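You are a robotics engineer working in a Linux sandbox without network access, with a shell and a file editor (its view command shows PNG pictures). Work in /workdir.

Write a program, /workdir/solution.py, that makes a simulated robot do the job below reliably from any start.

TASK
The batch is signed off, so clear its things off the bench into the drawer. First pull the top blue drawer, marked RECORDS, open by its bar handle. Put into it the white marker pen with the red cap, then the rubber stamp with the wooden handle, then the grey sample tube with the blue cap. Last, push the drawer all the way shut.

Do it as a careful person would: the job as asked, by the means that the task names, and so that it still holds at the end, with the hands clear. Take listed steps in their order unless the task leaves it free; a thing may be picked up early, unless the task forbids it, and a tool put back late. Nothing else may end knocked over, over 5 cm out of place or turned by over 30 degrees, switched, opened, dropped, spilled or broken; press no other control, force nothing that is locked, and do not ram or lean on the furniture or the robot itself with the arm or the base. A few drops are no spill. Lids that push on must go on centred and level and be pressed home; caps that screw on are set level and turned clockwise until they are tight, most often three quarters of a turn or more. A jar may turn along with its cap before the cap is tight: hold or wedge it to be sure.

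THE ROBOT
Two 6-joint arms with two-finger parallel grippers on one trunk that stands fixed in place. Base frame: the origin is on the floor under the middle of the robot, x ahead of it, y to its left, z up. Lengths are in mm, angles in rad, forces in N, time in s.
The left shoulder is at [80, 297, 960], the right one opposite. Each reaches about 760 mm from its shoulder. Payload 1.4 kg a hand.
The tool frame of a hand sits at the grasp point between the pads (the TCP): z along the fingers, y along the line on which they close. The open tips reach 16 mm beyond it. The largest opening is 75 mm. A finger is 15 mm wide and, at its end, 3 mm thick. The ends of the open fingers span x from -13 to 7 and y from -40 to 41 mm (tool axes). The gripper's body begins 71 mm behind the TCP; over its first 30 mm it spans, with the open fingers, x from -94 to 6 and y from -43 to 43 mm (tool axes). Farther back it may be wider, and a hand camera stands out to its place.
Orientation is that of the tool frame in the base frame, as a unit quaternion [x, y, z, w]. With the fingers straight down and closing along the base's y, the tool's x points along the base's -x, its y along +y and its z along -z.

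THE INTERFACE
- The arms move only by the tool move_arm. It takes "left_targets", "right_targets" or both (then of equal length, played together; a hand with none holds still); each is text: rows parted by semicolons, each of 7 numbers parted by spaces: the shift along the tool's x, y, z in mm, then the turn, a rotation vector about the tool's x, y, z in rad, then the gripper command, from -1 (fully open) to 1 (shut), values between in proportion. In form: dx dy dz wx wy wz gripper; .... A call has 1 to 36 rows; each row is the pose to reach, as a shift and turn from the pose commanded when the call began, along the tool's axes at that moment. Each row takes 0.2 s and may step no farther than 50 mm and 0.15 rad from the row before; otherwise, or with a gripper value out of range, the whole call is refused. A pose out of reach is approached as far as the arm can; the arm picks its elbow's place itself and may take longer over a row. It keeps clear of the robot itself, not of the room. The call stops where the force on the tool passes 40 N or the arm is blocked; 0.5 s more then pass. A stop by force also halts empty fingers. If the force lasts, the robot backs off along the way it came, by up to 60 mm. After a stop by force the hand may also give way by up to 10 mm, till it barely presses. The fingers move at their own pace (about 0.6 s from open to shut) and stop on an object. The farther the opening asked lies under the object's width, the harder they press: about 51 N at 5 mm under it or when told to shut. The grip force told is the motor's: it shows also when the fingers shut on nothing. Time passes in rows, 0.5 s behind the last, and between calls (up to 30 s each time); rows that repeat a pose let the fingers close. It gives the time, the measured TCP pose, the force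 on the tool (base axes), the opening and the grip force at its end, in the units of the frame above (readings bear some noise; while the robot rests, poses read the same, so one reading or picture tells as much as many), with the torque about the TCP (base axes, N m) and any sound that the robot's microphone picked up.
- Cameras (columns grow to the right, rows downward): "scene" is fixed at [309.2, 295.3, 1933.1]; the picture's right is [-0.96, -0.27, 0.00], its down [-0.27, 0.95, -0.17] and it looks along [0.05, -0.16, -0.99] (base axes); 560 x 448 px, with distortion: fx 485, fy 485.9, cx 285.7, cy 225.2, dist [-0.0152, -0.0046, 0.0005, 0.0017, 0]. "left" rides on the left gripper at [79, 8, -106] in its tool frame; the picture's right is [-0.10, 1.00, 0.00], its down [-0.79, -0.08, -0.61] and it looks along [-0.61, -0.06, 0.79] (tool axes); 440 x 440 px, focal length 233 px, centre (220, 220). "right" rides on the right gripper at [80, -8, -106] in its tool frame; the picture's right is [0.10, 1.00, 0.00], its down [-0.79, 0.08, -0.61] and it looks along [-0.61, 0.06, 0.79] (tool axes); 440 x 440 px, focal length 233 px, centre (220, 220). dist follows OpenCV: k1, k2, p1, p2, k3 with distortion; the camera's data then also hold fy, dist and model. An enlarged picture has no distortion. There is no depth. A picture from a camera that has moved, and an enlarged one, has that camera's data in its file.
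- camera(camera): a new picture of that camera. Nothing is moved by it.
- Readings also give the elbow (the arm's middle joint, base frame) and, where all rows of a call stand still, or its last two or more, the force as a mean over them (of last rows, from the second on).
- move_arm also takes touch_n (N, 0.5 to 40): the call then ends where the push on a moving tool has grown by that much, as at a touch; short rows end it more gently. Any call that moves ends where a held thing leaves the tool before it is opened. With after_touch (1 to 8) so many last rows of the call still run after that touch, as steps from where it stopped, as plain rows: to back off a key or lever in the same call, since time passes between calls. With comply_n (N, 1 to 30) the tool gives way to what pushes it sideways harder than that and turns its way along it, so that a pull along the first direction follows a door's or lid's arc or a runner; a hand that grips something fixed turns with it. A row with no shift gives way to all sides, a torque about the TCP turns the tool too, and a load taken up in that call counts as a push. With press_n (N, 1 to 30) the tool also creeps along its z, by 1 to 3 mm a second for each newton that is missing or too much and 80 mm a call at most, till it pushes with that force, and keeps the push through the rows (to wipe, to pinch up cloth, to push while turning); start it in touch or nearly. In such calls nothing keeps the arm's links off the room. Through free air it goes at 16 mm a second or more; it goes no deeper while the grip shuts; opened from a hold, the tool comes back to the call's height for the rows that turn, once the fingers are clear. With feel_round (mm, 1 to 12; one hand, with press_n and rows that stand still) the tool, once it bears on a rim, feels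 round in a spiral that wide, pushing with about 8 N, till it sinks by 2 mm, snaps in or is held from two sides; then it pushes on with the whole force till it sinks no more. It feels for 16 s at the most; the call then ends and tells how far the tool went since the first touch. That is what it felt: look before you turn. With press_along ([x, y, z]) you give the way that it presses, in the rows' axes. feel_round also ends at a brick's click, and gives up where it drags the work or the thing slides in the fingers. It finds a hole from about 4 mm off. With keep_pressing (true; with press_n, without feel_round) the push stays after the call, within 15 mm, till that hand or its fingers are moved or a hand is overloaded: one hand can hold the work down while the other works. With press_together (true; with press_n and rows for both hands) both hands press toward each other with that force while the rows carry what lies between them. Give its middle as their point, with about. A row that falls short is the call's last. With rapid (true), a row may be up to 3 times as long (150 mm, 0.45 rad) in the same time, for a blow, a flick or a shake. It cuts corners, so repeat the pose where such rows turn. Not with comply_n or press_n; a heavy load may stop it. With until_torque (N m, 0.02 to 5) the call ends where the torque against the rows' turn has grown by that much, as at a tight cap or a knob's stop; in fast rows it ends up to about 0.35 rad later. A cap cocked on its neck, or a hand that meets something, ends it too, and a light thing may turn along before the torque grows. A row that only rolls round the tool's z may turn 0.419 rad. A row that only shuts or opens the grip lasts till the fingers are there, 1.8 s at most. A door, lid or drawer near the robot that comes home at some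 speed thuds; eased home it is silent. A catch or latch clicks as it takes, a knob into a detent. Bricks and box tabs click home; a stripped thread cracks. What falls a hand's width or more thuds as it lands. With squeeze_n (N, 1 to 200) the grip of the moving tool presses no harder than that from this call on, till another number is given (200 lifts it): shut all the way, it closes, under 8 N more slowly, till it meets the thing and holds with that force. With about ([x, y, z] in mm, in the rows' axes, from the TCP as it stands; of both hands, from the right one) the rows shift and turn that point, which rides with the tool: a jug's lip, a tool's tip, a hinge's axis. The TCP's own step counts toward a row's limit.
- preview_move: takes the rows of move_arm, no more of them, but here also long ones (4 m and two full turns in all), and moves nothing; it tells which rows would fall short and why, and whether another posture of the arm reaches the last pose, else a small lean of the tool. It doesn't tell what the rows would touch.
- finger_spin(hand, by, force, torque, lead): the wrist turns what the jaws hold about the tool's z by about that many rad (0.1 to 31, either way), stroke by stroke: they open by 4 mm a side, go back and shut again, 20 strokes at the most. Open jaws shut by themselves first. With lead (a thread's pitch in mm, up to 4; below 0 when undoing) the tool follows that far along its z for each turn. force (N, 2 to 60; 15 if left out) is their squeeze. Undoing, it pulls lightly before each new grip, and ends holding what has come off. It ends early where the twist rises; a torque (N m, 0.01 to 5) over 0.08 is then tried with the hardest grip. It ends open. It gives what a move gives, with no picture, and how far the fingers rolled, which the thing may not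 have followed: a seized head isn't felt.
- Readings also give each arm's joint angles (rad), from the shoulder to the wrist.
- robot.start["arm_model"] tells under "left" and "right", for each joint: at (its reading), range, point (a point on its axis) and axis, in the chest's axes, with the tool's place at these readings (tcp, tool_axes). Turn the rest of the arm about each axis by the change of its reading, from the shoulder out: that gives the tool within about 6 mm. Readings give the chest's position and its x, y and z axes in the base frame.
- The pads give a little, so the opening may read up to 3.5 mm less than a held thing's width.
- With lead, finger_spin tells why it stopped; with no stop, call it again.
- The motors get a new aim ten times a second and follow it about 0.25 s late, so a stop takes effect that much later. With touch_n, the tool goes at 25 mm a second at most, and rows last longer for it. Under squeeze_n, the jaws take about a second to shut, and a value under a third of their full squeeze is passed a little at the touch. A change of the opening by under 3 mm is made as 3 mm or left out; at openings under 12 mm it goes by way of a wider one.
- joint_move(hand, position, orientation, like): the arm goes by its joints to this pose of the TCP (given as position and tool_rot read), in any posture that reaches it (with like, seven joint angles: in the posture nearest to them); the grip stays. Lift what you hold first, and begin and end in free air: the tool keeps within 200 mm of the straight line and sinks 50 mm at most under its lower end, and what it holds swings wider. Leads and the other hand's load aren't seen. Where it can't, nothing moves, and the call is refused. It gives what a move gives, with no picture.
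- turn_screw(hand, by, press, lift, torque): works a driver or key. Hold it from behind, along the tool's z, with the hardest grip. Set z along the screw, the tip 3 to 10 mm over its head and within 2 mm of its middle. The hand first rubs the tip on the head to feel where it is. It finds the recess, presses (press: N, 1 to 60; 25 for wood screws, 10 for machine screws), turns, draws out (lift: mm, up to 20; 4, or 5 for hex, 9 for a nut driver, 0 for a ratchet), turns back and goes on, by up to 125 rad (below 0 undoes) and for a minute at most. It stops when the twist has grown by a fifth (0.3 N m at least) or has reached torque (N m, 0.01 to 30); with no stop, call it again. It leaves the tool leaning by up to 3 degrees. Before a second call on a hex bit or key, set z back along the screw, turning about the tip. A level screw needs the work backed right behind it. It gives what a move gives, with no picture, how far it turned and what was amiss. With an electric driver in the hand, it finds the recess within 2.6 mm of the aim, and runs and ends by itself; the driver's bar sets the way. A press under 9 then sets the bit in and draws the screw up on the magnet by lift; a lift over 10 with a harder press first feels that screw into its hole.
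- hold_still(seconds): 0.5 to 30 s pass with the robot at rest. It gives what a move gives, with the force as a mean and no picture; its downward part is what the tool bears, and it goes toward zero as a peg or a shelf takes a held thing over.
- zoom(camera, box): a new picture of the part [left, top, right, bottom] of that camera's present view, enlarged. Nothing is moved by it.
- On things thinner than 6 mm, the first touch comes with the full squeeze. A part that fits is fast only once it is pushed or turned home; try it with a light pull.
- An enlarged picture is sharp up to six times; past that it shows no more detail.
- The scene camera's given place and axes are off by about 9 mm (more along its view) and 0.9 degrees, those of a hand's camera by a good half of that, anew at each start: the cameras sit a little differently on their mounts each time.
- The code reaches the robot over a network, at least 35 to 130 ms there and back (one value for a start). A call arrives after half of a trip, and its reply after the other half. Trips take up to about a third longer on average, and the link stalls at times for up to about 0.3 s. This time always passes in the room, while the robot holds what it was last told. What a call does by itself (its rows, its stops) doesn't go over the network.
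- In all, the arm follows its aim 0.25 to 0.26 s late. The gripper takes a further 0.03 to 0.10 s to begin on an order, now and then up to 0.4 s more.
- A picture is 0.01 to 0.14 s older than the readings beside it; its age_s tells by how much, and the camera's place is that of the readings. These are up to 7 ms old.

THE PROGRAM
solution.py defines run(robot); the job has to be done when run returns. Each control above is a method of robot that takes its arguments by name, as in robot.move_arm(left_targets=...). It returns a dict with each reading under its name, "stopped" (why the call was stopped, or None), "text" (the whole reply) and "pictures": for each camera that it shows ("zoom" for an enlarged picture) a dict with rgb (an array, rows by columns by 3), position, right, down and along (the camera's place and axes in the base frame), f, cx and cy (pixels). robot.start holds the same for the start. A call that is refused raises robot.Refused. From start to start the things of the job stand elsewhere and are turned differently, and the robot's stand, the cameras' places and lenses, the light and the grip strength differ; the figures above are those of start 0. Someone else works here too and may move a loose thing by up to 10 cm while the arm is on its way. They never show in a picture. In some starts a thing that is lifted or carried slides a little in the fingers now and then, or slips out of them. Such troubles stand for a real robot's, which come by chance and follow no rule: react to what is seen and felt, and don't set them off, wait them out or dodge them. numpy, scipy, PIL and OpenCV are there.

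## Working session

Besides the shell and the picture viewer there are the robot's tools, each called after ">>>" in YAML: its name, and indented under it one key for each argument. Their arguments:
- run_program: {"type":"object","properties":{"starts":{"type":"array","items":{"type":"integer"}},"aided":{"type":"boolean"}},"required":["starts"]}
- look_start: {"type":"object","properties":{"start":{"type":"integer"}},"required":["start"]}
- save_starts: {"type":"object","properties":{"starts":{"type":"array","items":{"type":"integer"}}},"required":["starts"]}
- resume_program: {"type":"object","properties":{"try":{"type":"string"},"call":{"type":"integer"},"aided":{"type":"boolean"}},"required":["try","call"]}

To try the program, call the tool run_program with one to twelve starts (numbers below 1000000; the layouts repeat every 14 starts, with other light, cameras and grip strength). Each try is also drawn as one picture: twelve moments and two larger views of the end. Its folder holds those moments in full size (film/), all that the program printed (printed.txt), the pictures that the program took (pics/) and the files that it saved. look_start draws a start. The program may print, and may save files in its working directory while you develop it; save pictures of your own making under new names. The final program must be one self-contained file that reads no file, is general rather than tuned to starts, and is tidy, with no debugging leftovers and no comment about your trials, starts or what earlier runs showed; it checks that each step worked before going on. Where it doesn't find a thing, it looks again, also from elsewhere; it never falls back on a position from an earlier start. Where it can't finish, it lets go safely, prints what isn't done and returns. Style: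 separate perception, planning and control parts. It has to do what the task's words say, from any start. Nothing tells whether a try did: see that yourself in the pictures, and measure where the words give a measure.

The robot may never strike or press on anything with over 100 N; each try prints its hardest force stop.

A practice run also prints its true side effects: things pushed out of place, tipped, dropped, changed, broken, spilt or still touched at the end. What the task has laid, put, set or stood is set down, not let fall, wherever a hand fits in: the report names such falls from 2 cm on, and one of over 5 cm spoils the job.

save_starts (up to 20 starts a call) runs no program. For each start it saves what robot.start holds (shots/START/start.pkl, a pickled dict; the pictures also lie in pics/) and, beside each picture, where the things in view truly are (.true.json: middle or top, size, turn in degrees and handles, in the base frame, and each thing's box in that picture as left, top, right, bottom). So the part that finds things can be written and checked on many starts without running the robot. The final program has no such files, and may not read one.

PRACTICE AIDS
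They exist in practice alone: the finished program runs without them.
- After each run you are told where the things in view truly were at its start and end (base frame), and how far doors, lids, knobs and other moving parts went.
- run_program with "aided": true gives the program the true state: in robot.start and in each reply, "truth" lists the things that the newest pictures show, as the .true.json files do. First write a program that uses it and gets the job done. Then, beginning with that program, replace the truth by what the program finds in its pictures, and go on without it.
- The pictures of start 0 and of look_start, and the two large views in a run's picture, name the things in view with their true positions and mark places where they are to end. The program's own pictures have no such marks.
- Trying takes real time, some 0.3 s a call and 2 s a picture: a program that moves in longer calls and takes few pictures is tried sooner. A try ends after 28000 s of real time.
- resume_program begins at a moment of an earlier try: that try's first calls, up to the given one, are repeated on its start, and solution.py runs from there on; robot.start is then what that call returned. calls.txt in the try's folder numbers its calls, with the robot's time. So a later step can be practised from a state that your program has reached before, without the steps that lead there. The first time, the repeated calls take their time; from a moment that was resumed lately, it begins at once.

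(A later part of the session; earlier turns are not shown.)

```bash
cd /workdir; cat dev/parts/30_planning.py
```

```text
# ======================================================================================
# Planning: clearance, routes, viewpoints, the pull on the drawer, grasps and landings
# ======================================================================================

LEVERS = np.array([450, 450, 350, 220, 170, 150.0])  # mm that the hand moves per rad of each joint
JOINT_MARGIN = 0.05
TRAVEL_MARGIN, CLOSE_MARGIN, DRAWER_MARGIN = 32.0, 9.0, 22.0
BACK_OFF, BAR_BACK_OFF, LIFT = 45.0, 55.0, 35.0
LEAST_OPENING, AMPLE_OPENING, BAR_GAP = 200.0, 340.0, 46.0
BAR_IN_HAND = shift(5, 0, 1)  # the tool, seen from the middle of its grip on the bar
RANDOM = np.random.default_rng(0)


def box_distance(points, boxes):
    nearest = np.full(points.shape[:-1], 1e4, np.float32)
    axes = np.moveaxis(points, -1, 0).astype(np.float32, order="C")
    for box in np.asarray(boxes, np.float32):
        x, y, z = (np.maximum(box[2 * i] - axes[i], axes[i] - box[2 * i + 1]) for i in range(3))
        outside = np.sqrt(np.maximum(x, 0) ** 2 + np.maximum(y, 0) ** 2 + np.maximum(z, 0) ** 2)
        nearest = np.minimum(nearest, outside + np.minimum(np.maximum(np.maximum(x, y), z), 0))
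    return nearest


def ball_distance(points, balls):
    if not len(balls):
        return np.full(points.shape[:-1], 1e4)
    return (cdist(points.reshape(-1, 3), balls[:, :3]) - balls[:, 3]).min(1).reshape(points.shape[:-1])


def travel(postures, others):
    return norm((postures - others) * LEVERS, axis=-1)


@dataclass(frozen=True)
class Space:
    """What one arm has to keep clear of. Only the fingers and their load may meet the touchable items."""
    arm: ArmModel
    bench: np.ndarray
    boxes: tuple
    balls: np.ndarray
    touchable_boxes: tuple = ()
    touchable_balls: np.ndarray = field(default_factory=lambda: np.zeros((0, 4)))
    gap: float = WIDEST_GAP
    load: np.ndarray = field(default_factory=lambda: np.zeros((0, 4)))  # in the tool frame

    def touching(self, *boxes):
        return replace(self, boxes=tuple(box for box in self.boxes if box not in boxes),
                       touchable_boxes=self.touchable_boxes + boxes)

    def holding(self, kind, held):
        return replace(self, load=moved_balls(held, kind.balls))

    def distance(self, points):
        return np.minimum.reduce([box_distance(apply(inv(self.bench), points), self.boxes),
                                  box_distance(points, ROBOT_BOXES), ball_distance(points, self.balls)])

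    def clearance(self, postures):
        """The least distance to an obstacle for each posture; far below zero if it cannot be taken."""
        flat = postures.reshape(-1, 6)
        result = np.full(len(flat), -1e3)
        usable = np.flatnonzero(joint_room(flat) > 0)
        for i in range(0, len(usable), 200):
            result[usable[i:i + 200]] = self._clearance(flat[usable[i:i + 200]])
        return result.reshape(postures.shape[:-1])

    def _clearance(self, postures):
        upper, fore, hand, tool = self.arm.body_balls(postures)
        tips = moved_balls(tool, np.r_[finger_balls(self.gap), self.load])
        body = np.concatenate([fore, hand], 1)
        every = np.concatenate([upper, body, tips], 1)
        touchable = np.minimum(box_distance(apply(inv(self.bench), body[..., :3]), self.touchable_boxes),
                               ball_distance(body[..., :3], self.touchable_balls))
        shoulder = np.broadcast_to(np.r_[self.arm.foot - (0, 0, 15), 55], (len(postures), 1, 4))
        own, end = np.concatenate([upper, shoulder], 1)[:, None], np.concatenate([hand, tips], 1)[:, :, None]
        to_itself = norm(end[..., :3] - own[..., :3], axis=-1) - end[..., 3] - own[..., 3]
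        return np.minimum.reduce([(self.distance(every[..., :3]) - every[..., 3]).min(1),
                                  (touchable - body[..., 3]).min(1), to_itself.min((1, 2))])

    def rate(self, tools):
        """For rows of tool poses to be taken in turn: their postures, joint room and clearance."""
        postures = self.arm.solve(tools)
        room = joint_room(postures).min(-1)
        clear = np.full(len(postures), -1e3)
        clear[room > JOINT_MARGIN] = self.clearance(postures[room > JOINT_MARGIN]).min(-1)
        return postures, room, clear


def free_space(world, arm, idle_balls, target=None):
    """The obstacles for an arm; the thing of the kind `target` counts as touchable."""
    balls = np.r_[world.thing_balls(k for k in world.things if k is not target), idle_balls]
    return Space(arm, world.bench, world.furniture(), balls,
                 touchable_balls=world.thing_balls(k for k in world.things if k is target))


def plan_route(space, start, goal, leeway=None, margins=(TRAVEL_MARGIN, 20.0, CLOSE_MARGIN)):
    """Postures that lead to the goal, or None. `leeway` is a further clearance, reckoned from tool poses."""
    ends = np.clip([start, goal], JOINT_LOW + 0.01, JOINT_HIGH - 0.01)
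    measures = [space.clearance] + ([lambda postures: leeway(space.arm.tool(postures))] if leeway else [])
    at_ends = [measure(ends) for measure in measures]
    for margin in margins:
        def passable(postures):
            relief = 0.2 * travel(postures[:, None], ends) - 4
            return np.all([measure(postures) >= np.minimum((there + relief).min(1), margin)
                           for measure, there in zip(measures, at_ends)], 0)

        route = search_roadmap(ends, passable, space.arm)
        if route is not None:
            return route
    return None


def roadmap_postures(ends, arm, count):
    along = ends[0] + RANDOM.uniform(0, 1, (count, 1)) * (ends[1] - ends[0])
    along[::3] = ends[RANDOM.integers(2, size=len(along[::3]))]
    size = RANDOM.uniform(0.15, 1, (count, 1))
    tools = arm.tool(along)
    moved = turn(Z, RANDOM.normal(0, 0.4, count) * size[:, 0]) @ tools
    moved[:, :3, 3] = place(tools) + size * RANDOM.normal((0, 0, 50), (110, 110, 80), (count, 3))
    return np.r_[arm.solve(moved), along + size * RANDOM.normal(0, 0.45, (count, 6))]


def search_roadmap(ends, passable, arm):
    """A roadmap search that checks only the legs of the routes that it considers."""
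    def leg_is_free(a, b):
        return passable(np.linspace(a, b, int(travel(a, b) / 14) + 2)).all()

    if leg_is_free(*ends):
        return ends[1:]
    nodes = roadmap_postures(ends, arm, 400)
    nodes = np.r_[ends, nodes[passable(nodes)][:350]]
    cost = cdist(nodes * LEVERS, nodes * LEVERS) ** 1.7
    checked = set()
    for _ in range(80):
        before = dijkstra(cost, indices=1, return_predecessors=True)[1]
        if before[0] < 0:
            return None
        path = [0]
        while path[-1] != 1:
            path.append(before[path[-1]])
        legs = set(zip(path, path[1:]))
        blocked = [(a, b) for a, b in legs - checked if not leg_is_free(nodes[a], nodes[b])]
        checked |= legs
        for a, b in blocked:
            cost[a, b] = cost[b, a] = 0
        if not blocked:
            route = [0]
            while route[-1] != 1:
                ahead = path[path.index(route[-1]) + 1:]
                route.append(next((n for n in ahead[:0:-1] if leg_is_free(nodes[route[-1]], nodes[n])), ahead[0]))
            return nodes[route[1:]]
    return None


def carrying_leeway(world, kind, held, upright):
    """Keeps a load over the bench or the drawer, where it can be picked up again, and about level."""
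    def leeway(tools):
        things = tools @ held
        lean = np.arccos(np.clip(things[:, 2, :3] @ upright[2, :3], -1, 1))
        return np.minimum(world.inset(middle_of(kind, things)), TRAVEL_MARGIN + 60 * (0.5 - lean))
    return leeway


def plan_views(space, targets, ranges, elevations, near, acceptable=None):
    """Postures from which the hand camera has all targets in the part of its picture that the fingers
    leave free, the best first."""
    count, middle, arm = 6000, targets.mean(0), space.arm
    outward = np.arctan2(*(middle - arm.foot)[1::-1])
    tools = (turn(Z, outward + RANDOM.uniform(-1.2, 1.2, count))
             @ turn(Y, np.pi / 2 + RANDOM.uniform(*elevations, count)) @ turn(Z, RANDOM.uniform(-1.7, 1.7, count)))
    sight = unit(RANDOM.uniform((-0.35, -0.6, 1), (0.35, -0.35, 1), (count, 3)))
    sight *= RANDOM.uniform(*ranges, (count, 1))
    tools[:, :3, 3] = middle - apply(tools @ arm.mount, sight[:, None])[:, 0]
    cameras = tools @ arm.mount
    seen = apply(inv(cameras), targets)
    across, down = seen[..., 0] / abs(seen[..., 2]), seen[..., 1] / abs(seen[..., 2])
    framing = np.minimum.reduce([0.9 - abs(across), down + 0.92, -0.13 - down]).min(1)
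    postures = arm.solve(tools)
    keep = (framing > 0) & (joint_room(postures) > 2 * JOINT_MARGIN)
    if acceptable:
        keep &= acceptable(place(cameras))
    score = 6 * np.minimum(framing, 0.2) - travel(postures, near) / 400
    best = np.flatnonzero(keep)[np.argsort(-score[keep])][:500]
    eyes = place(cameras[best])
    sight_lines = np.linspace(eyes, middle + 50 * unit(eyes - middle), 10)
    hidden = space.touching(OVER_THE_THINGS).distance(sight_lines).min(0) < 0
    clear = space.clearance(postures[best])
    score = np.where(hidden | (clear < 20), -np.inf, score[best] + np.minimum(clear, 45) / 20)
    return postures[best[np.argsort(-score)[:min(3, np.isfinite(score).sum())]]]


def plan_parking(space, eye, targets, near):
    """A folded posture that leaves the targets in the sight of a camera at `eye`."""
    heading, out, height, pitch = combinations(np.arange(-80, 81, 10) * DEG, (190, 230, 270), (1000, 1050, 1100),
                                               np.array([55, 70, 85]) * DEG)
    tools = shift(*space.arm.foot[:2]) @ turn(Z, heading) @ shift(out, 0, height) @ turn(Y, np.pi / 2 + pitch)
    postures, room, clear = space.rate(tools[:, None])
    postures, clear = postures[clear > 0, 0], clear[clear > 0]
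    sight_lines = np.linspace(targets, eye, 16).reshape(-1, 3)
    body = np.concatenate(space.arm.body_balls(postures)[:3], 1)
    aside = (ball_distance(body[..., :3], np.c_[sight_lines, np.zeros(len(sight_lines))]) - body[..., 3]).min(1)
    return postures[np.argmax(3 * np.minimum(clear, 50) + np.minimum(aside, 130) - travel(postures, near) / 30)]


@dataclass(frozen=True)
class Pull:
    arm: ArmModel
    openings: np.ndarray
    tools: np.ndarray  # the tool on the bar at each of the openings, in the bench frame
    score: float

    def tool_at(self, opening):
        step = int(np.clip(np.searchsorted(self.openings, opening), 1, len(self.openings) - 1))
        before, after = shift(self.openings[step - 1:step + 1]) @ self.tools[step - 1:step + 1]
        part = np.clip((opening - self.openings[step - 1]) / (self.openings[step] - self.openings[step - 1]), 0, 1)
        offset = part * (place(after) - place(before)) - (opening, 0, 0)
        return nudged(before, offset, part * rotation_vector(after @ inv(before)))


def rate_bar_grips(space, grips, opening):
    """The merit of each grip on the bar at an opening, and whether the hand can come and go there."""
    floor, bar, front, *sides = drawer_boxes(opening)
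    space = replace(space, gap=BAR_GAP, boxes=(*FURNITURE, floor, *sides)).touching(CABINETS, bar, front)
    tools = space.bench @ shift(-opening) @ grips
    _, room, clear = space.rate(tools[:, None])
    usable = (room > 1.6 * JOINT_MARGIN) & (clear > CLOSE_MARGIN)
    free = usable.copy()
    free[usable] = space.rate(tools[usable, None] @ shift(z=-BAR_BACK_OFF))[2] > CLOSE_MARGIN
    return np.where(usable, 12 * np.minimum(room, 0.3) + np.minimum(clear, 30) / 6, -np.inf), free


def plan_pull(space):
    """How an arm draws the drawer out far and with room to spare, turning little on the bar; or None."""
    pitch, yaw, roll, along = combinations(np.arange(12, 69, 7) * DEG, np.arange(-48, 49, 8) * DEG,
                                           (-np.pi / 2, np.pi / 2), (-50, 0, 50))
    grips = (shift(0, along, BAR_HEIGHTS[0]) @ turn(Y, pitch) @ turn(Z, yaw) @ turn(Y, np.pi / 2)
             @ turn(Z, roll) @ BAR_IN_HAND)
    states = np.c_[pitch, yaw, roll, along]
    change = cdist(states, states)
    change = np.where(change < 12 * DEG, 4 * change, np.inf)
    openings = np.arange(0, AMPLE_OPENING + 1, 20)
    front = apply(space.bench @ shift(-openings), np.linspace((0, -290, 780), (0, 290, 780), 30))
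    openings = openings[np.minimum.accumulate(box_distance(front, ROBOT_BOXES).min(1)) > 25]
    merit, free = rate_bar_grips(space, grips, 0)
    total = np.where(free, merit / 2 - 3 * abs(yaw) - 4 * abs(pitch - 20 * DEG) - abs(along) / 70, -np.inf)
    history, best = [], None
    for opening in openings[1:]:
        merit, free = rate_bar_grips(space, grips, opening)
        history.append(np.argmax(total - change, 1))
        total = np.max(total - change, 1) + (merit - 8) / 12
        final = np.where(free, total + merit / 2 + opening / 20, -np.inf)
        if opening >= LEAST_OPENING and final.max() > (best.score if best else -np.inf):
            path = [np.argmax(final)]
            for before in history[::-1]:
                path.insert(0, before[path[0]])
            best = Pull(space.arm, openings[:len(path)], shift(-openings[:len(path)]) @ grips[path], final.max())
    return best


@dataclass(frozen=True)
class Grasp:
    arm: ArmModel
    kind: Kind
    hold: np.ndarray  # the tool in the frame of the thing as it rests
    held: np.ndarray  # the thing in the tool frame, once the fingers have shut
    gap: float
    width: float
    score: float


def grasp_candidates(kind, pose):
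    """Tool poses, the thing's pose in each after closing, how awkward each is, and the width to be gripped."""
    if stands(pose):
        height, width = kind.standing_grip
        rolls = (-30, -15, 0, 15, 30) if kind is STAMP else (0,)  # the stamp's knob is a ball
        heading, lean, roll = combinations(np.arange(0, 360, 7.5) * DEG, np.arange(-14, 78, 7) * DEG, np.array(rolls) * DEG)
        tools = (shift(*apply(pose, np.array([[0, 0, height]]))[0]) @ turn(Z, heading) @ turn(Y, -lean)
                 @ POINTING_DOWN @ turn(Z, roll) @ shift(x=4))
        return tools, inv(tools) @ pose, ((lean - 10 * DEG) / (35 * DEG)) ** 2 + abs(roll) / (15 * DEG), width
    middle, half_length, width = kind.lying_grip
    along, flip, skew, lean, roll = combinations(
        np.unique(middle + half_length * np.array([-1, -0.5, 0, 0.5, 1])), (0, np.pi),
        np.arange(-44, 45, 11) * DEG, np.array([-20, -10, 0, 10, 20, 28, 35, 42]) * DEG,
        np.array([-14, -7, 0, 7, 14]) * DEG)
    centre = shift(*apply(pose, np.c_[0 * along, 0 * along, along]).T) @ turn(Z, heading_of(pose) + flip)
    attitude = turn(X, roll) @ turn(Y, -lean) @ POINTING_DOWN
    tips = apply(attitude, np.r_[finger_corners(width + 10, 1)[:4], finger_corners(width + 10, -1)[:4]])
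    level = pose[2, 3] - rest_of(kind, pose)[2, 3]
    lowest = np.maximum(level - place(centre)[:, 2], -11)
    aligned = shift(-tips[..., 0].mean(1), -tips[..., 1].mean(1), lowest - tips[..., 2].min(1)) @ attitude
    awkward = (skew / (20 * DEG)) ** 2 + (roll / (11 * DEG)) ** 2 + (lean / (30 * DEG)) ** 2 + ((along - middle) / 40) ** 2
    return centre @ turn(Z, skew) @ aligned, inv(centre @ aligned) @ pose, awkward, width


def lifted(tools):
    """Raised, and drawn back a little if the fingers lean."""
    back = -0.4 * LIFT * tools[..., :3, Z]
    return shift(back[..., 0], back[..., 1], LIFT) @ tools


def taking_poses(tools):
    return np.stack([tools @ shift(z=-BACK_OFF), tools @ shift(z=-BACK_OFF / 2), tools, lifted(tools)], -3)


def plan_grasps(space, world, kind):
    """The grasps that the arm can make on a thing, the best first."""
    pose = world.things[kind]
    tools, held, awkward, width = grasp_candidates(kind, pose)
    poses = taking_poses(tools)
    room = joint_room(space.arm.solve(poses)).min(1)
    score = 10 * np.minimum(room, 0.3) - awkward
    order = np.argsort(-np.where(room > JOINT_MARGIN, score, -np.inf))[:min(400, np.sum(room > JOINT_MARGIN))]
    space, grasps = space.touching(*world.supports(pose)), []
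    for gap, penalty in ((WIDEST_GAP, 0), (width + 26, 1)):
        clear = replace(space, gap=gap).rate(poses[order])[2]
        grasps += [Grasp(space.arm, kind, inv(pose) @ tools[i], held[i], gap, width,
                         score[i] + min(c, 28) / 5 - penalty) for i, c in zip(order, clear) if c > CLOSE_MARGIN]
    return sorted(grasps, key=lambda grasp: -grasp.score)


def leaving_poses(tools):
    return np.stack([shift(z=LIFT + 10) @ tools, tools, tools @ shift(z=-BACK_OFF)], -3)


def rate_landings(space, world, grasp, level, spots):
    """Poses of the held thing on spots (x, y in the bench frame) of a level, with joint room and clearance."""
    index, heading = combinations(np.arange(len(spots)), np.arange(0, 360, 15) * DEG)
    rest = rest_of(grasp.kind, world.things[grasp.kind])
    centred = shift(*-middle_of(grasp.kind, rest)[:2]) @ rest
    poses = world.bench @ shift(*spots[index].T, level) @ turn(Z, heading) @ centred
    space = replace(space, gap=grasp.gap, touchable_balls=np.zeros((0, 4))).holding(grasp.kind, grasp.held)
    postures, room, clear = space.touching(*world.supports(poses[0])).rate(leaving_poses(poses @ inv(grasp.held)))
    reach = travel(postures[:, 1], space.arm.solve(world.things[grasp.kind] @ grasp.hold))
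    return poses, room, clear, np.nan_to_num(reach)


def plan_landing_in_drawer(space, world, grasp):
    """Where to set the held thing down in the drawer, and a score; or None."""
    spots = np.array(combinations(np.arange(FRONT_BACK - world.opening + 45, -39, 25), np.arange(-200, 201, 33))).T
    poses, room, clear, reach = rate_landings(space, world, grasp, DRAWER_FLOOR, spots)
    score = np.minimum(clear, 48) / 6 + 8 * np.minimum(room, 0.25) - reach / 400
    best = np.argmax(np.where(clear > DRAWER_MARGIN, score, -np.inf))
    return (poses[best], score[best]) if clear[best] > DRAWER_MARGIN else None


def plan_landing_on_bench(space, world, grasp):
    """A free spot on the bench, as handy for the arm as may be, and a score; or None."""
    spots = np.array(combinations(np.arange(55, 220, 40), np.arange(0, 801, 50))).T
    poses, room, clear, reach = rate_landings(space, world, grasp, BENCH_TOP, spots)
    middles = middle_of(grasp.kind, poses)
    apart = ball_distance(middles, world.thing_balls(k for k in world.things if k is not grasp.kind))
    handy = -abs(norm((middles - space.arm.foot)[:, :2], axis=1) - 380) / 30
    if not stands(poses[0]):
        handy += 4 * abs(np.sum(poses[:, :2, Z] * unit((middles - space.arm.foot)[:, :2]), 1))
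    score = np.minimum(clear, 28) / 6 + 8 * np.minimum(room, 0.25) + np.minimum(apart, 200) / 25 + handy - reach / 800
    best = np.argmax(np.where(clear > CLOSE_MARGIN + 3, score, -np.inf))
    return (poses[best], score[best]) if clear[best] > CLOSE_MARGIN + 3 else None


def distinct(grasps, count):
    """The best grasps that differ in how the hand leans on the thing."""
    chosen = []
    for grasp in grasps:
        up = (grasp.hold[2, :3] if grasp.kind.standing_grip else grasp.held[:3, :3].ravel())
        if all(norm(up - other) > 0.15 for _, other in chosen):
            chosen.append((grasp, up))
    return [grasp for grasp, _ in chosen[:count]]


def plan_transfer(space, world, kind, plan_landing):
    """The best grasp that also has a landing, or None."""
    best, best_score = None, -np.inf
    for grasp in distinct(plan_grasps(space, world, kind), 6):
        if grasp.score + 9 < best_score:
            break
        landing = plan_landing(space, world, grasp)
        if landing and grasp.score + landing[1] > best_score:
            best, best_score = grasp, grasp.score + landing[1]
    return best
```

```bash
cd /workdir; cat dev/parts/40_control.py dev/parts/50_job.py
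```

```text
# ======================================================================================
# Control: one arm with its gripper and camera
# ======================================================================================

PLAY = np.array([4, 12, 12, 10, 6, 3]) / 1000  # how far each joint trails its command
BRISK, STEADY, SLOW = 36.0, 20.0, 7.0          # mm a row
ROW_TURN, CALL_TURN, CALL_ROWS = 0.115, 1.4, 36
TOUCH_LAG = 9.0
NO_ERRORS = np.zeros(9)


class Hand:
    """Drives one arm by postures. The command leads each joint by its play, so that the joint arrives."""

    def __init__(self, robot, side):
        self.robot, self.side = robot, side
        self.reading = robot.start
        self.arm = ArmModel(side, np.eye(4))
        self.arm.mount = inv(self.tool) @ Picture.from_reply(robot.start["pictures"][side]).pose
        self.camera = HandCamera(self.arm)
        self.goal = self.command = self.posture
        self.grip = -1.0

    @property
    def posture(self):
        return np.array(self.reading[self.side + "_joint angles"])[[0, 1, 3, 4, 5, 6]]

    @property
    def tool(self):
        return self.arm.tool(self.posture)

    @property
    def gap(self):
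        return self.reading[self.side + "_finger_gap"]

    def balls(self):
        *body, tool = self.arm.body_balls(self.posture)
        return np.concatenate(body + [moved_balls(tool, finger_balls(self.gap))])

    def picture(self):
        return self.camera.picture(self.robot.camera(camera=self.side)["pictures"][self.side], self.posture, self.gap)

    def steps(self, start, end, pace):
        """Postures from start (left out) to end that are no more than one row apart."""
        tools = self.arm.tool(np.linspace(start, end, 13), NO_ERRORS)
        moves = inv(tools[:-1]) @ tools[1:]
        rows = max(norm(place(moves), axis=1).max() / pace, norm(rotation_vector(moves), axis=1).max() / ROW_TURN)
        return list(np.linspace(start, end, int(12 * rows) + 2)[1:])

    def send(self, commands, **options):
        """Plays commanded postures. False if the robot stopped short; the command is then where the arm is."""
        commands = [step for a, b in zip([self.command] + commands, commands) for step in self.steps(a, b, 48)]
        while commands:
            moves = inv(self.arm.tool(self.command, NO_ERRORS)) @ self.arm.tool(np.array(commands[:CALL_ROWS]), NO_ERRORS)
            rows = np.c_[place(moves), rotation_vector(moves), np.full(len(moves), self.grip)]
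            rows = rows[np.maximum.accumulate(norm(rows[:, 3:6], axis=1)) < CALL_TURN]
            text = ";".join(" ".join(f"{value:.5f}" for value in row) for row in rows)
            self.reading = self.robot.move_arm(**{self.side + "_targets": text}, **options)
            if self.reading["stopped"] or any("out of reach" in key for key in self.reading):
                self.goal = self.command = self.posture
                return False
            self.command, commands = commands[len(rows) - 1], commands[len(rows):]
        return True

    def follow(self, postures, pace, pause=True):
        """Moves through postures, with a pause at each so that no corner is cut."""
        lead, commands = self.command - self.goal, []
        for posture in postures:
            for step in self.steps(self.goal, posture, pace):
                lead = np.clip(lead + 4 * (step - self.goal), -PLAY, PLAY)
                commands.append(step + lead)
                self.goal = step
            commands += commands[-1:] * pause
        return self.send(commands)

    def glide(self, tool, pace=SLOW):
        """Moves the tool along a straight line. False if that is out of reach or the arm was stopped."""
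        start = self.arm.tool(self.goal)
        turning = rotation_vector(tool @ inv(start))
        line = [nudged(start, part * (place(tool) - place(start)), part * turning) for part in np.linspace(0, 1, 4)[1:]]
        postures = self.arm.solve(np.array(line))
        return joint_room(postures).min() > 0 and self.follow(postures, pace, pause=False)

    def settle(self, within=1.5):
        """Works off what friction has left between the goal and the readings."""
        for _ in range(4):
            error = self.goal - self.posture
            if norm(place(self.arm.tool(self.goal)) - place(self.tool)) < within and abs(error).max() < 0.015:
                break
            way = np.sign(error) * (abs(error) * LEVERS > 0.7)
            lead = np.clip(way * (self.command - self.posture), 0.8 * PLAY, 3 * PLAY + 0.01)
            if not self.send([np.where(way, self.goal + way * lead, self.command)]):
                break

    def relax(self):
        """Takes the command back to where the arm is, so that it presses no more."""
        self.goal = self.posture
        self.send([self.goal])

    def lower_onto(self, tool, depth):
        """Sinks in small steps to `depth` under a pose at most, till the hand falls behind as something bears it.
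        Then it takes the pressure off. True if it touched."""
        free_lag = place(self.tool) - place(self.arm.tool(self.goal))
        for below in np.arange(tool[2, 3] - self.arm.tool(self.goal)[2, 3], depth + TOUCH_LAG, 4)[1:]:
            aim = shift(z=-below) @ tool
            if not self.glide(aim):
                return False
            lag = place(self.tool) - place(aim)
            if norm(lag - free_lag) > TOUCH_LAG and lag[2] > TOUCH_LAG / 2:
                return self.glide(shift(z=lag[2]) @ aim)
        return False

    def open_to(self, gap):
        self.grip = 1 - 2 * gap / WIDEST_GAP
        self.send([self.command] * 2)

    def shut(self, force):
        self.grip = 1.0
        self.send([self.command] * 3, squeeze_n=force)

    def holds(self, width):
        return self.grip == 1.0 and 0.6 * width < self.gap < width + 7


# ======================================================================================
# The job
# ======================================================================================

BAR_SQUEEZE, THING_SQUEEZE = 40, 25
GOOD_GRASP = 2.0


class Failure(Exception):
    pass


class Job:
    def __init__(self, robot):
        self.robot = robot
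        self.world = World()
        self.hands = [Hand(robot, "left"), Hand(robot, "right")]
        self.eye = np.array(robot.start["pictures"]["scene"]["position"])
        self.parked = set()
        self.pull = self.pull_errors = self.shut_reading = None

    # ---- Moving about

    def other(self, hand):
        return self.hands[hand is self.hands[0]]

    def space(self, hand, target=None):
        return free_space(self.world, hand.arm, self.other(hand).balls(), target)

    def high_space(self, hand):
        """The obstacles, with the whole layer in which things stand on the bench as one more."""
        space = self.space(hand)
        return replace(space, boxes=space.boxes + (OVER_THE_THINGS,))

    def go(self, hand, posture):
        """Takes the empty hand to a posture, well over the things on the bench if that can be done."""
        self.parked.discard(hand)
        for _ in range(2):
            high, route = replace(self.high_space(hand), gap=hand.gap), None
            if high.clearance(np.array([hand.goal, posture])).min() > 0:
                route = plan_route(high, hand.goal, posture, margins=(TRAVEL_MARGIN,))
            if route is None:
                route = plan_route(replace(self.space(hand), gap=hand.gap), hand.goal, posture)
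            if route is not None and hand.follow(route, BRISK if travel(hand.goal, posture) > 250 else STEADY):
                return True
        return False

    def park(self, hand):
        """Folds an arm away from the bench and the drawer, and out of the scene camera's way."""
        if hand not in self.parked:
            x, y = combinations((-250, -100, 60, 220), np.arange(-200, 701, 150))
            work = apply(self.world.bench, np.c_[x, y, np.where(x < 0, DRAWER_FLOOR, BENCH_TOP)][(x > 0) | (y < 260)])
            if self.go(hand, plan_parking(self.high_space(hand), self.eye, work, hand.posture)):
                self.parked.add(hand)

    def nearest_first(self, point):
        return sorted(self.hands, key=lambda hand: norm(hand.arm.foot - point))

    # ---- Finding the things

    def scene_picture(self):
        return Picture.from_reply(self.robot.camera(camera="scene")["pictures"]["scene"])

    def zoom_on(self, picture, pixel, half=56):
        left, top = np.clip(pixel - half, 0, np.array(picture.rgb.shape[1::-1]) - 2 * half).astype(int).tolist()
        reply = self.robot.zoom(camera="scene", box=[left, top, left + 2 * half, top + 2 * half])
        return Picture.from_reply(reply["pictures"]["zoom"])

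    def look_from_above(self, kinds):
        """Looks for things with the scene camera, enlarging each likely patch."""
        picture = self.scene_picture()
        for kind in kinds:
            for pixel in ThingFinder(picture, self.world, kind).likely_pixels()[:3]:
                fit = ThingFinder(self.zoom_on(picture, pixel), self.world, kind).find()
                if fit:
                    self.world.put(kind, fit.pose)
                    break

    def look(self, hand, target):
        """Takes in all things that the hand camera shows. True if the target is among them."""
        picture, seen = hand.picture(), False
        for kind in [k for k in KINDS[::-1] if k is not target and not self.world.in_drawer(k)] + [target]:
            fit = ThingFinder(picture, self.world, kind).find()
            seen = fit is not None
            if seen:
                hand.camera.learn(fit)
                self.world.put(kind, fit.pose, fit.anchored)
        return seen

    def look_over(self, hand, points, target, near, tries=2):
        """Goes where the hand camera has the points in view and looks for the target."""
        for _ in range(tries):
            views = plan_views(self.high_space(hand), points, (200, 380), (0.45, 1.65), near)
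            if any(self.go(hand, view) for view in views) and self.look(hand, target):
                return True
            near = near + RANDOM.normal(0, 0.5, 6)
        return False

    def search(self, kind):
        """Looks for a thing whose place isn't known: from above, with the arms aside, then by hand."""
        self.look_from_above([kind])
        if kind not in self.world.things:
            for hand in self.hands:
                self.park(hand)
            self.look_from_above([kind])
        spots = [(-self.world.opening / 2 + 25, y, DRAWER_FLOOR) for y in (150, 0, -150)]
        spots += [(x, y, BENCH_TOP) for y in (350, 550, 150, 750, -50, -250) for x in (70, 220) if y > 0 or x < 100]
        for spot in apply(self.world.bench, np.array(spots)):
            if kind in self.world.things:
                return
            hand = self.nearest_first(spot)[0]
            self.park(self.other(hand))
            self.look_over(hand, spot[None], kind, hand.posture, tries=1)
        if kind not in self.world.things:
            raise Failure(f"the {kind.name} is nowhere to be seen")

    def survey(self):
        for _ in range(3):
            self.world.bench = find_bench(self.scene_picture())
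            if self.world.bench is not None:
                return self.look_from_above(KINDS)
        raise Failure("the bench's edge cannot be made out")

    # ---- The drawer

    def find_drawer(self):
        """Looks along the front of the bench for the bars, first to the right of the things."""
        world = self.world
        beside = [world.local(place(pose))[1] - 400 for pose in world.things.values()]
        for along in np.mean(beside or [0]) + np.array([0, -170, 170, 0, -340, 340, -510, 510, -680, 680]):
            frame = world.bench @ shift(0, along)
            front = apply(frame, np.array([(0, -150, 742), (0, 150, 742), (0, 0, 610), (0, 0, 830)]))
            for hand in self.nearest_first(front.mean(0)):
                views = plan_views(self.space(hand), front, (330, 520), (0.3, 1.2), hand.posture,
                                   lambda eyes: world.local(eyes)[:, 0] < -0.9 * (eyes[:, 2] - BAR_HEIGHTS[0]))
                if any(self.go(hand, view) for view in views):
                    fit = find_bars(hand.picture(), frame, 300)
                    if fit:
                        hand.camera.learn(fit)
                        world.bench, world.drawer_found = fit.pose, True
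                        return
                    break
        raise Failure("the drawer's bar cannot be found")

    def sight_bar(self, hand):
        fit = find_bars(hand.picture(), self.world.bench, 30)
        if fit:
            hand.camera.learn(fit)
        return fit is not None

    def plan_pull(self, hands):
        pulls = [plan_pull(free_space(self.world, hand.arm, np.zeros((0, 4)))) for hand in hands]
        self.pull = max(filter(None, pulls), key=lambda pull: pull.score, default=None)
        if self.pull is None:
            raise Failure("no arm can draw the drawer out")
        return self.puller()

    def puller(self):
        return next(hand for hand in self.hands if hand.arm is self.pull.arm)

    def measured_opening(self, hand):
        return -self.world.local(place(hand.tool @ inv(BAR_IN_HAND)))[0]

    def come_to_bar(self, hand, opening, distances):
        """Goes in line with the bar, at the first of the distances that has room."""
        postures, _, clear = replace(self.space(hand), gap=hand.gap).rate(
            (self.world.bench @ self.pull.tool_at(opening) @ shift(z=-np.array(distances)))[:, None])
        return any(self.go(hand, posture) for posture in postures[clear > 0, 0])

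    def grip_bar(self, hand, opening):
        """Grips the bar from just in front of it; if that fails, the hand ends there again."""
        tool = self.world.bench @ self.pull.tool_at(opening)
        hand.open_to(BAR_GAP)
        hand.glide(tool @ shift(z=-BAR_BACK_OFF / 2))
        hand.settle()
        if opening == 0:
            self.sight_bar(hand)
        hand.glide(tool)
        hand.settle(3)
        hand.shut(BAR_SQUEEZE)
        if hand.holds(BAR_THICKNESS):
            return True
        self.leave_bar(hand)
        return False

    def leave_bar(self, hand):
        hand.relax()
        hand.open_to(BAR_GAP)
        hand.glide(hand.tool @ shift(z=-BAR_BACK_OFF))

    def regain_bar(self, hand):
        """Grips the bar of the drawer that stands open, trying farther in if it isn't where it was left."""
        hand.arm.errors = self.pull_errors
        for opening in np.maximum(self.world.opening - np.array([0, 15, -15, 30, 45, 60]), 0):
            if self.come_to_bar(hand, opening, [BAR_BACK_OFF, BAR_BACK_OFF - 10]) and self.grip_bar(hand, opening):
                return
        raise Failure("the drawer's bar cannot be gripped")

    def slide_drawer(self, hand, to, pace):
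        """Moves the gripped bar to an opening in short stages. False if the bar is lost or the arm is stopped."""
        start = self.measured_opening(hand)
        for stage in np.array_split(np.linspace(start, to, int(abs(to - start) / 15) + 2)[1:], abs(to - start) // 90 + 1):
            postures = hand.arm.solve(self.world.bench @ np.array([self.pull.tool_at(opening) for opening in stage]))
            moved = joint_room(postures).min() > 0 and hand.follow(postures, pace, pause=False)
            if not hand.holds(BAR_THICKNESS):
                return False
            self.world.opening = max(self.measured_opening(hand), 0.0)
            if not moved:
                return False
        return True

    def open_drawer(self):
        hand = self.plan_pull(self.hands)
        self.park(self.other(hand))
        for _ in range(4):
            hand.open_to(WIDEST_GAP)
            if self.come_to_bar(hand, 0, [150, 125, 100, 75]) and self.sight_bar(hand):
                self.plan_pull([hand])
                if self.come_to_bar(hand, 0, [70, BAR_BACK_OFF]) and self.sight_bar(hand) and self.grip_bar(hand, 0):
                    break
            else:
                self.find_drawer()
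        else:
            raise Failure("the drawer's bar cannot be gripped")
        self.pull_errors = hand.arm.errors
        self.shut_reading = self.measured_opening(hand)
        for attempt in range(3):
            if attempt:
                self.regain_bar(hand)
            self.slide_drawer(hand, self.pull.openings[-1], STEADY)
            self.leave_bar(hand)
            if self.world.opening > self.pull.openings[-1] - 45:
                break
        hand.open_to(WIDEST_GAP)
        if self.world.opening < LEAST_OPENING - 20:
            raise Failure("the drawer does not come out")

    def shut_drawer(self):
        hand = self.puller()
        self.park(self.other(hand))
        for _ in range(3):
            self.regain_bar(hand)
            shut = self.slide_drawer(hand, 30, 2 * SLOW) and self.push_home(hand)
            self.leave_bar(hand)
            if shut:
                self.world.opening = 0.0
                hand.open_to(WIDEST_GAP)
                return self.park(hand)
        raise Failure("the drawer does not go all the way in")

    def push_home(self, hand):
        """Eases the drawer in till it stands still under a growing push. True if that is where it was shut."""
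        for beyond in (10, 18, 26, 34):
            before = self.measured_opening(hand)
            pushed = hand.glide(self.world.bench @ self.pull.tool_at(self.shut_reading - beyond), SLOW / 2)
            if not pushed or before - self.measured_opening(hand) < 2.5 and before < self.shut_reading + 8:
                break
        return hand.holds(BAR_THICKNESS) and self.measured_opening(hand) < self.shut_reading + 8

    # ---- The things

    def choose_move(self, hand, kind):
        """The next grasp on the way to having a thing in the drawer, and how to land what is grasped.
        A thing that can only be taken awkwardly goes by way of the bench, and one in the way is set aside."""
        world = self.world
        direct = plan_transfer(self.space(hand, kind), world, kind, plan_landing_in_drawer)
        if direct and direct.score > GOOD_GRASP:
            return direct, plan_landing_in_drawer
        best = direct or plan_transfer(self.space(hand, kind), world, kind, plan_landing_on_bench)
        for neighbour in [k for k in world.things if k is not kind and not world.in_drawer(k)]:
            cleared = world.without(neighbour)
            freed = plan_grasps(free_space(cleared, hand.arm, self.other(hand).balls(), kind), cleared, kind)
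            if freed and (best is None or freed[0].score > best.score + 2.5):
                aside = plan_transfer(self.space(hand, neighbour), world, neighbour, plan_landing_on_bench)
                if aside and (best is None or aside.score > GOOD_GRASP):
                    return aside, plan_landing_on_bench
        return best, plan_landing_in_drawer if direct else plan_landing_on_bench

    def line_up(self, hand, grasp):
        """Brings the open fingers just short of the grasp. True if the thing then still is where it was."""
        kind, pose = grasp.kind, self.world.things[grasp.kind]
        if not self.go(hand, hand.arm.solve(pose @ grasp.hold @ shift(z=-BACK_OFF))):
            return False
        if not (self.look(hand, kind) and same_place(kind, self.world.things[kind], pose, 15)):
            return False
        tool = self.world.things[kind] @ grasp.hold
        space = replace(self.space(hand, kind), gap=grasp.gap).touching(*self.world.supports(pose))
        if space.clearance(hand.arm.solve(taking_poses(tool)[1:])).min() < 3:
            return False
        hand.open_to(grasp.gap)
        if not hand.glide(tool @ shift(z=-BACK_OFF / 2)):
            return False
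        hand.settle()
        return not self.look(hand, kind) or same_place(kind, self.world.things[kind], pose, 15)

    def take(self, hand, grasp):
        """Closes the fingers on the thing and lifts it. True if it is in the hand."""
        kind, pose = grasp.kind, self.world.things[grasp.kind]
        tool = pose @ grasp.hold
        self.world.handled.add(kind)
        if stands(pose) or kind.standing_grip:
            hand.glide(tool)
            hand.settle(2)
        else:
            hand.glide(shift(z=8) @ tool)
            hand.lower_onto(tool, 12)
        hand.shut(THING_SQUEEZE)
        if hand.holds(grasp.width):
            hand.glide(lifted(tool)) or hand.glide(shift(z=LIFT / 2) @ tool)
        return hand.holds(grasp.width)

    def set_down(self, hand, grasp, plan_landing):
        """Carries the held thing to a landing and lowers it till it rests. True if it is there."""
        kind, world = grasp.kind, self.world
        for planner in (plan_landing, plan_landing, plan_landing_on_bench):
            landing = planner(self.space(hand, kind), world, grasp)
            if landing is None:
                continue
            above, tool, _ = leaving_poses(landing[0] @ inv(grasp.held))
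            space = replace(self.space(hand, kind), gap=hand.gap, touchable_balls=np.zeros((0, 4)))
            route = plan_route(space.holding(kind, grasp.held), hand.goal, hand.arm.solve(above),
                               carrying_leeway(world, kind, grasp.held, world.things[kind]))
            landed = (route is not None and hand.follow(route, STEADY) and hand.glide(shift(z=12) @ tool)
                      and hand.lower_onto(tool, 30))
            if not hand.holds(grasp.width):
                return False
            if landed:
                world.put(kind, shift(*(place(hand.tool) - place(tool)) * (1, 1, 0)) @ landing[0])
                return True
        raise Failure(f"there is no way to set the {kind.name} down")

    def back_off(self, hand, gap):
        hand.open_to(gap)
        hand.glide(hand.arm.tool(hand.goal) @ shift(z=-BACK_OFF))
        hand.open_to(WIDEST_GAP)

    def confirm(self, hand, kind):
        """Looks at a thing where it should be. If it isn't there, its place is no longer known."""
        expected = apply(self.world.things[kind], kind.balls[:, :3])
        if not self.look_over(hand, expected, kind, hand.posture):
            self.world.forget(kind)
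        return kind in self.world.things

    def move_once(self, kind):
        """One go at moving a thing, or at making way for it."""
        for hand in self.nearest_first(place(self.world.things[kind])):
            grasps = plan_grasps(self.space(hand, kind), self.world.without(*set(KINDS) - {kind}), kind)
            if grasps:
                break
        else:
            hand = self.nearest_first(place(self.world.things[kind]))[0]
        self.park(self.other(hand))
        if not self.confirm(hand, kind) or self.world.in_drawer(kind):
            return
        for _ in range(3):
            grasp, plan_landing = self.choose_move(hand, kind)
            if grasp is None:
                return
            if self.line_up(hand, grasp):
                break
            hand.glide(hand.arm.tool(hand.goal) @ shift(z=-BACK_OFF / 2))
            hand.open_to(WIDEST_GAP)
        else:
            return
        placed = self.take(hand, grasp) and self.set_down(hand, grasp, plan_landing)
        if not placed:
            self.world.put(grasp.kind, self.world.beneath(grasp.kind, hand.tool @ grasp.held))
        self.back_off(hand, grasp.gap)
        if not (placed and self.look(hand, grasp.kind)):
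            self.confirm(hand, grasp.kind)

    def stow(self, kind):
        for _ in range(10):
            if kind not in self.world.things:
                self.search(kind)
            if self.world.in_drawer(kind):
                return
            self.look_from_above(k for k in KINDS if not self.world.in_drawer(k))
            self.move_once(kind)
        raise Failure(f"the {kind.name} cannot be brought into the drawer")

    def let_go(self):
        """Frees both hands: a held thing is first lowered till it rests."""
        for hand in self.hands:
            if hand.grip == 1.0:
                if hand.gap > BAR_THICKNESS + 2:
                    hand.lower_onto(hand.tool, 300)
                self.back_off(hand, BAR_GAP + 10)


def run(robot):
    job = Job(robot)
    steps = [("find the drawer", lambda: (job.survey(), job.find_drawer())), ("open the drawer", job.open_drawer)]
    steps += [(f"put the {kind.name} into the drawer", partial(job.stow, kind)) for kind in KINDS]
    steps += [("shut the drawer", job.shut_drawer)]
    for index, (_, step) in enumerate(steps):
        try:
            step()
        except (Failure, robot.Refused) as reason:
            job.let_go()
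            print(f"Stopped, as {reason}. Not done: " + "; ".join(name for name, _ in steps[index:]) + ".")
            return
    print("The marker pen, the rubber stamp and the sample tube are in the drawer, and it is shut.")
```

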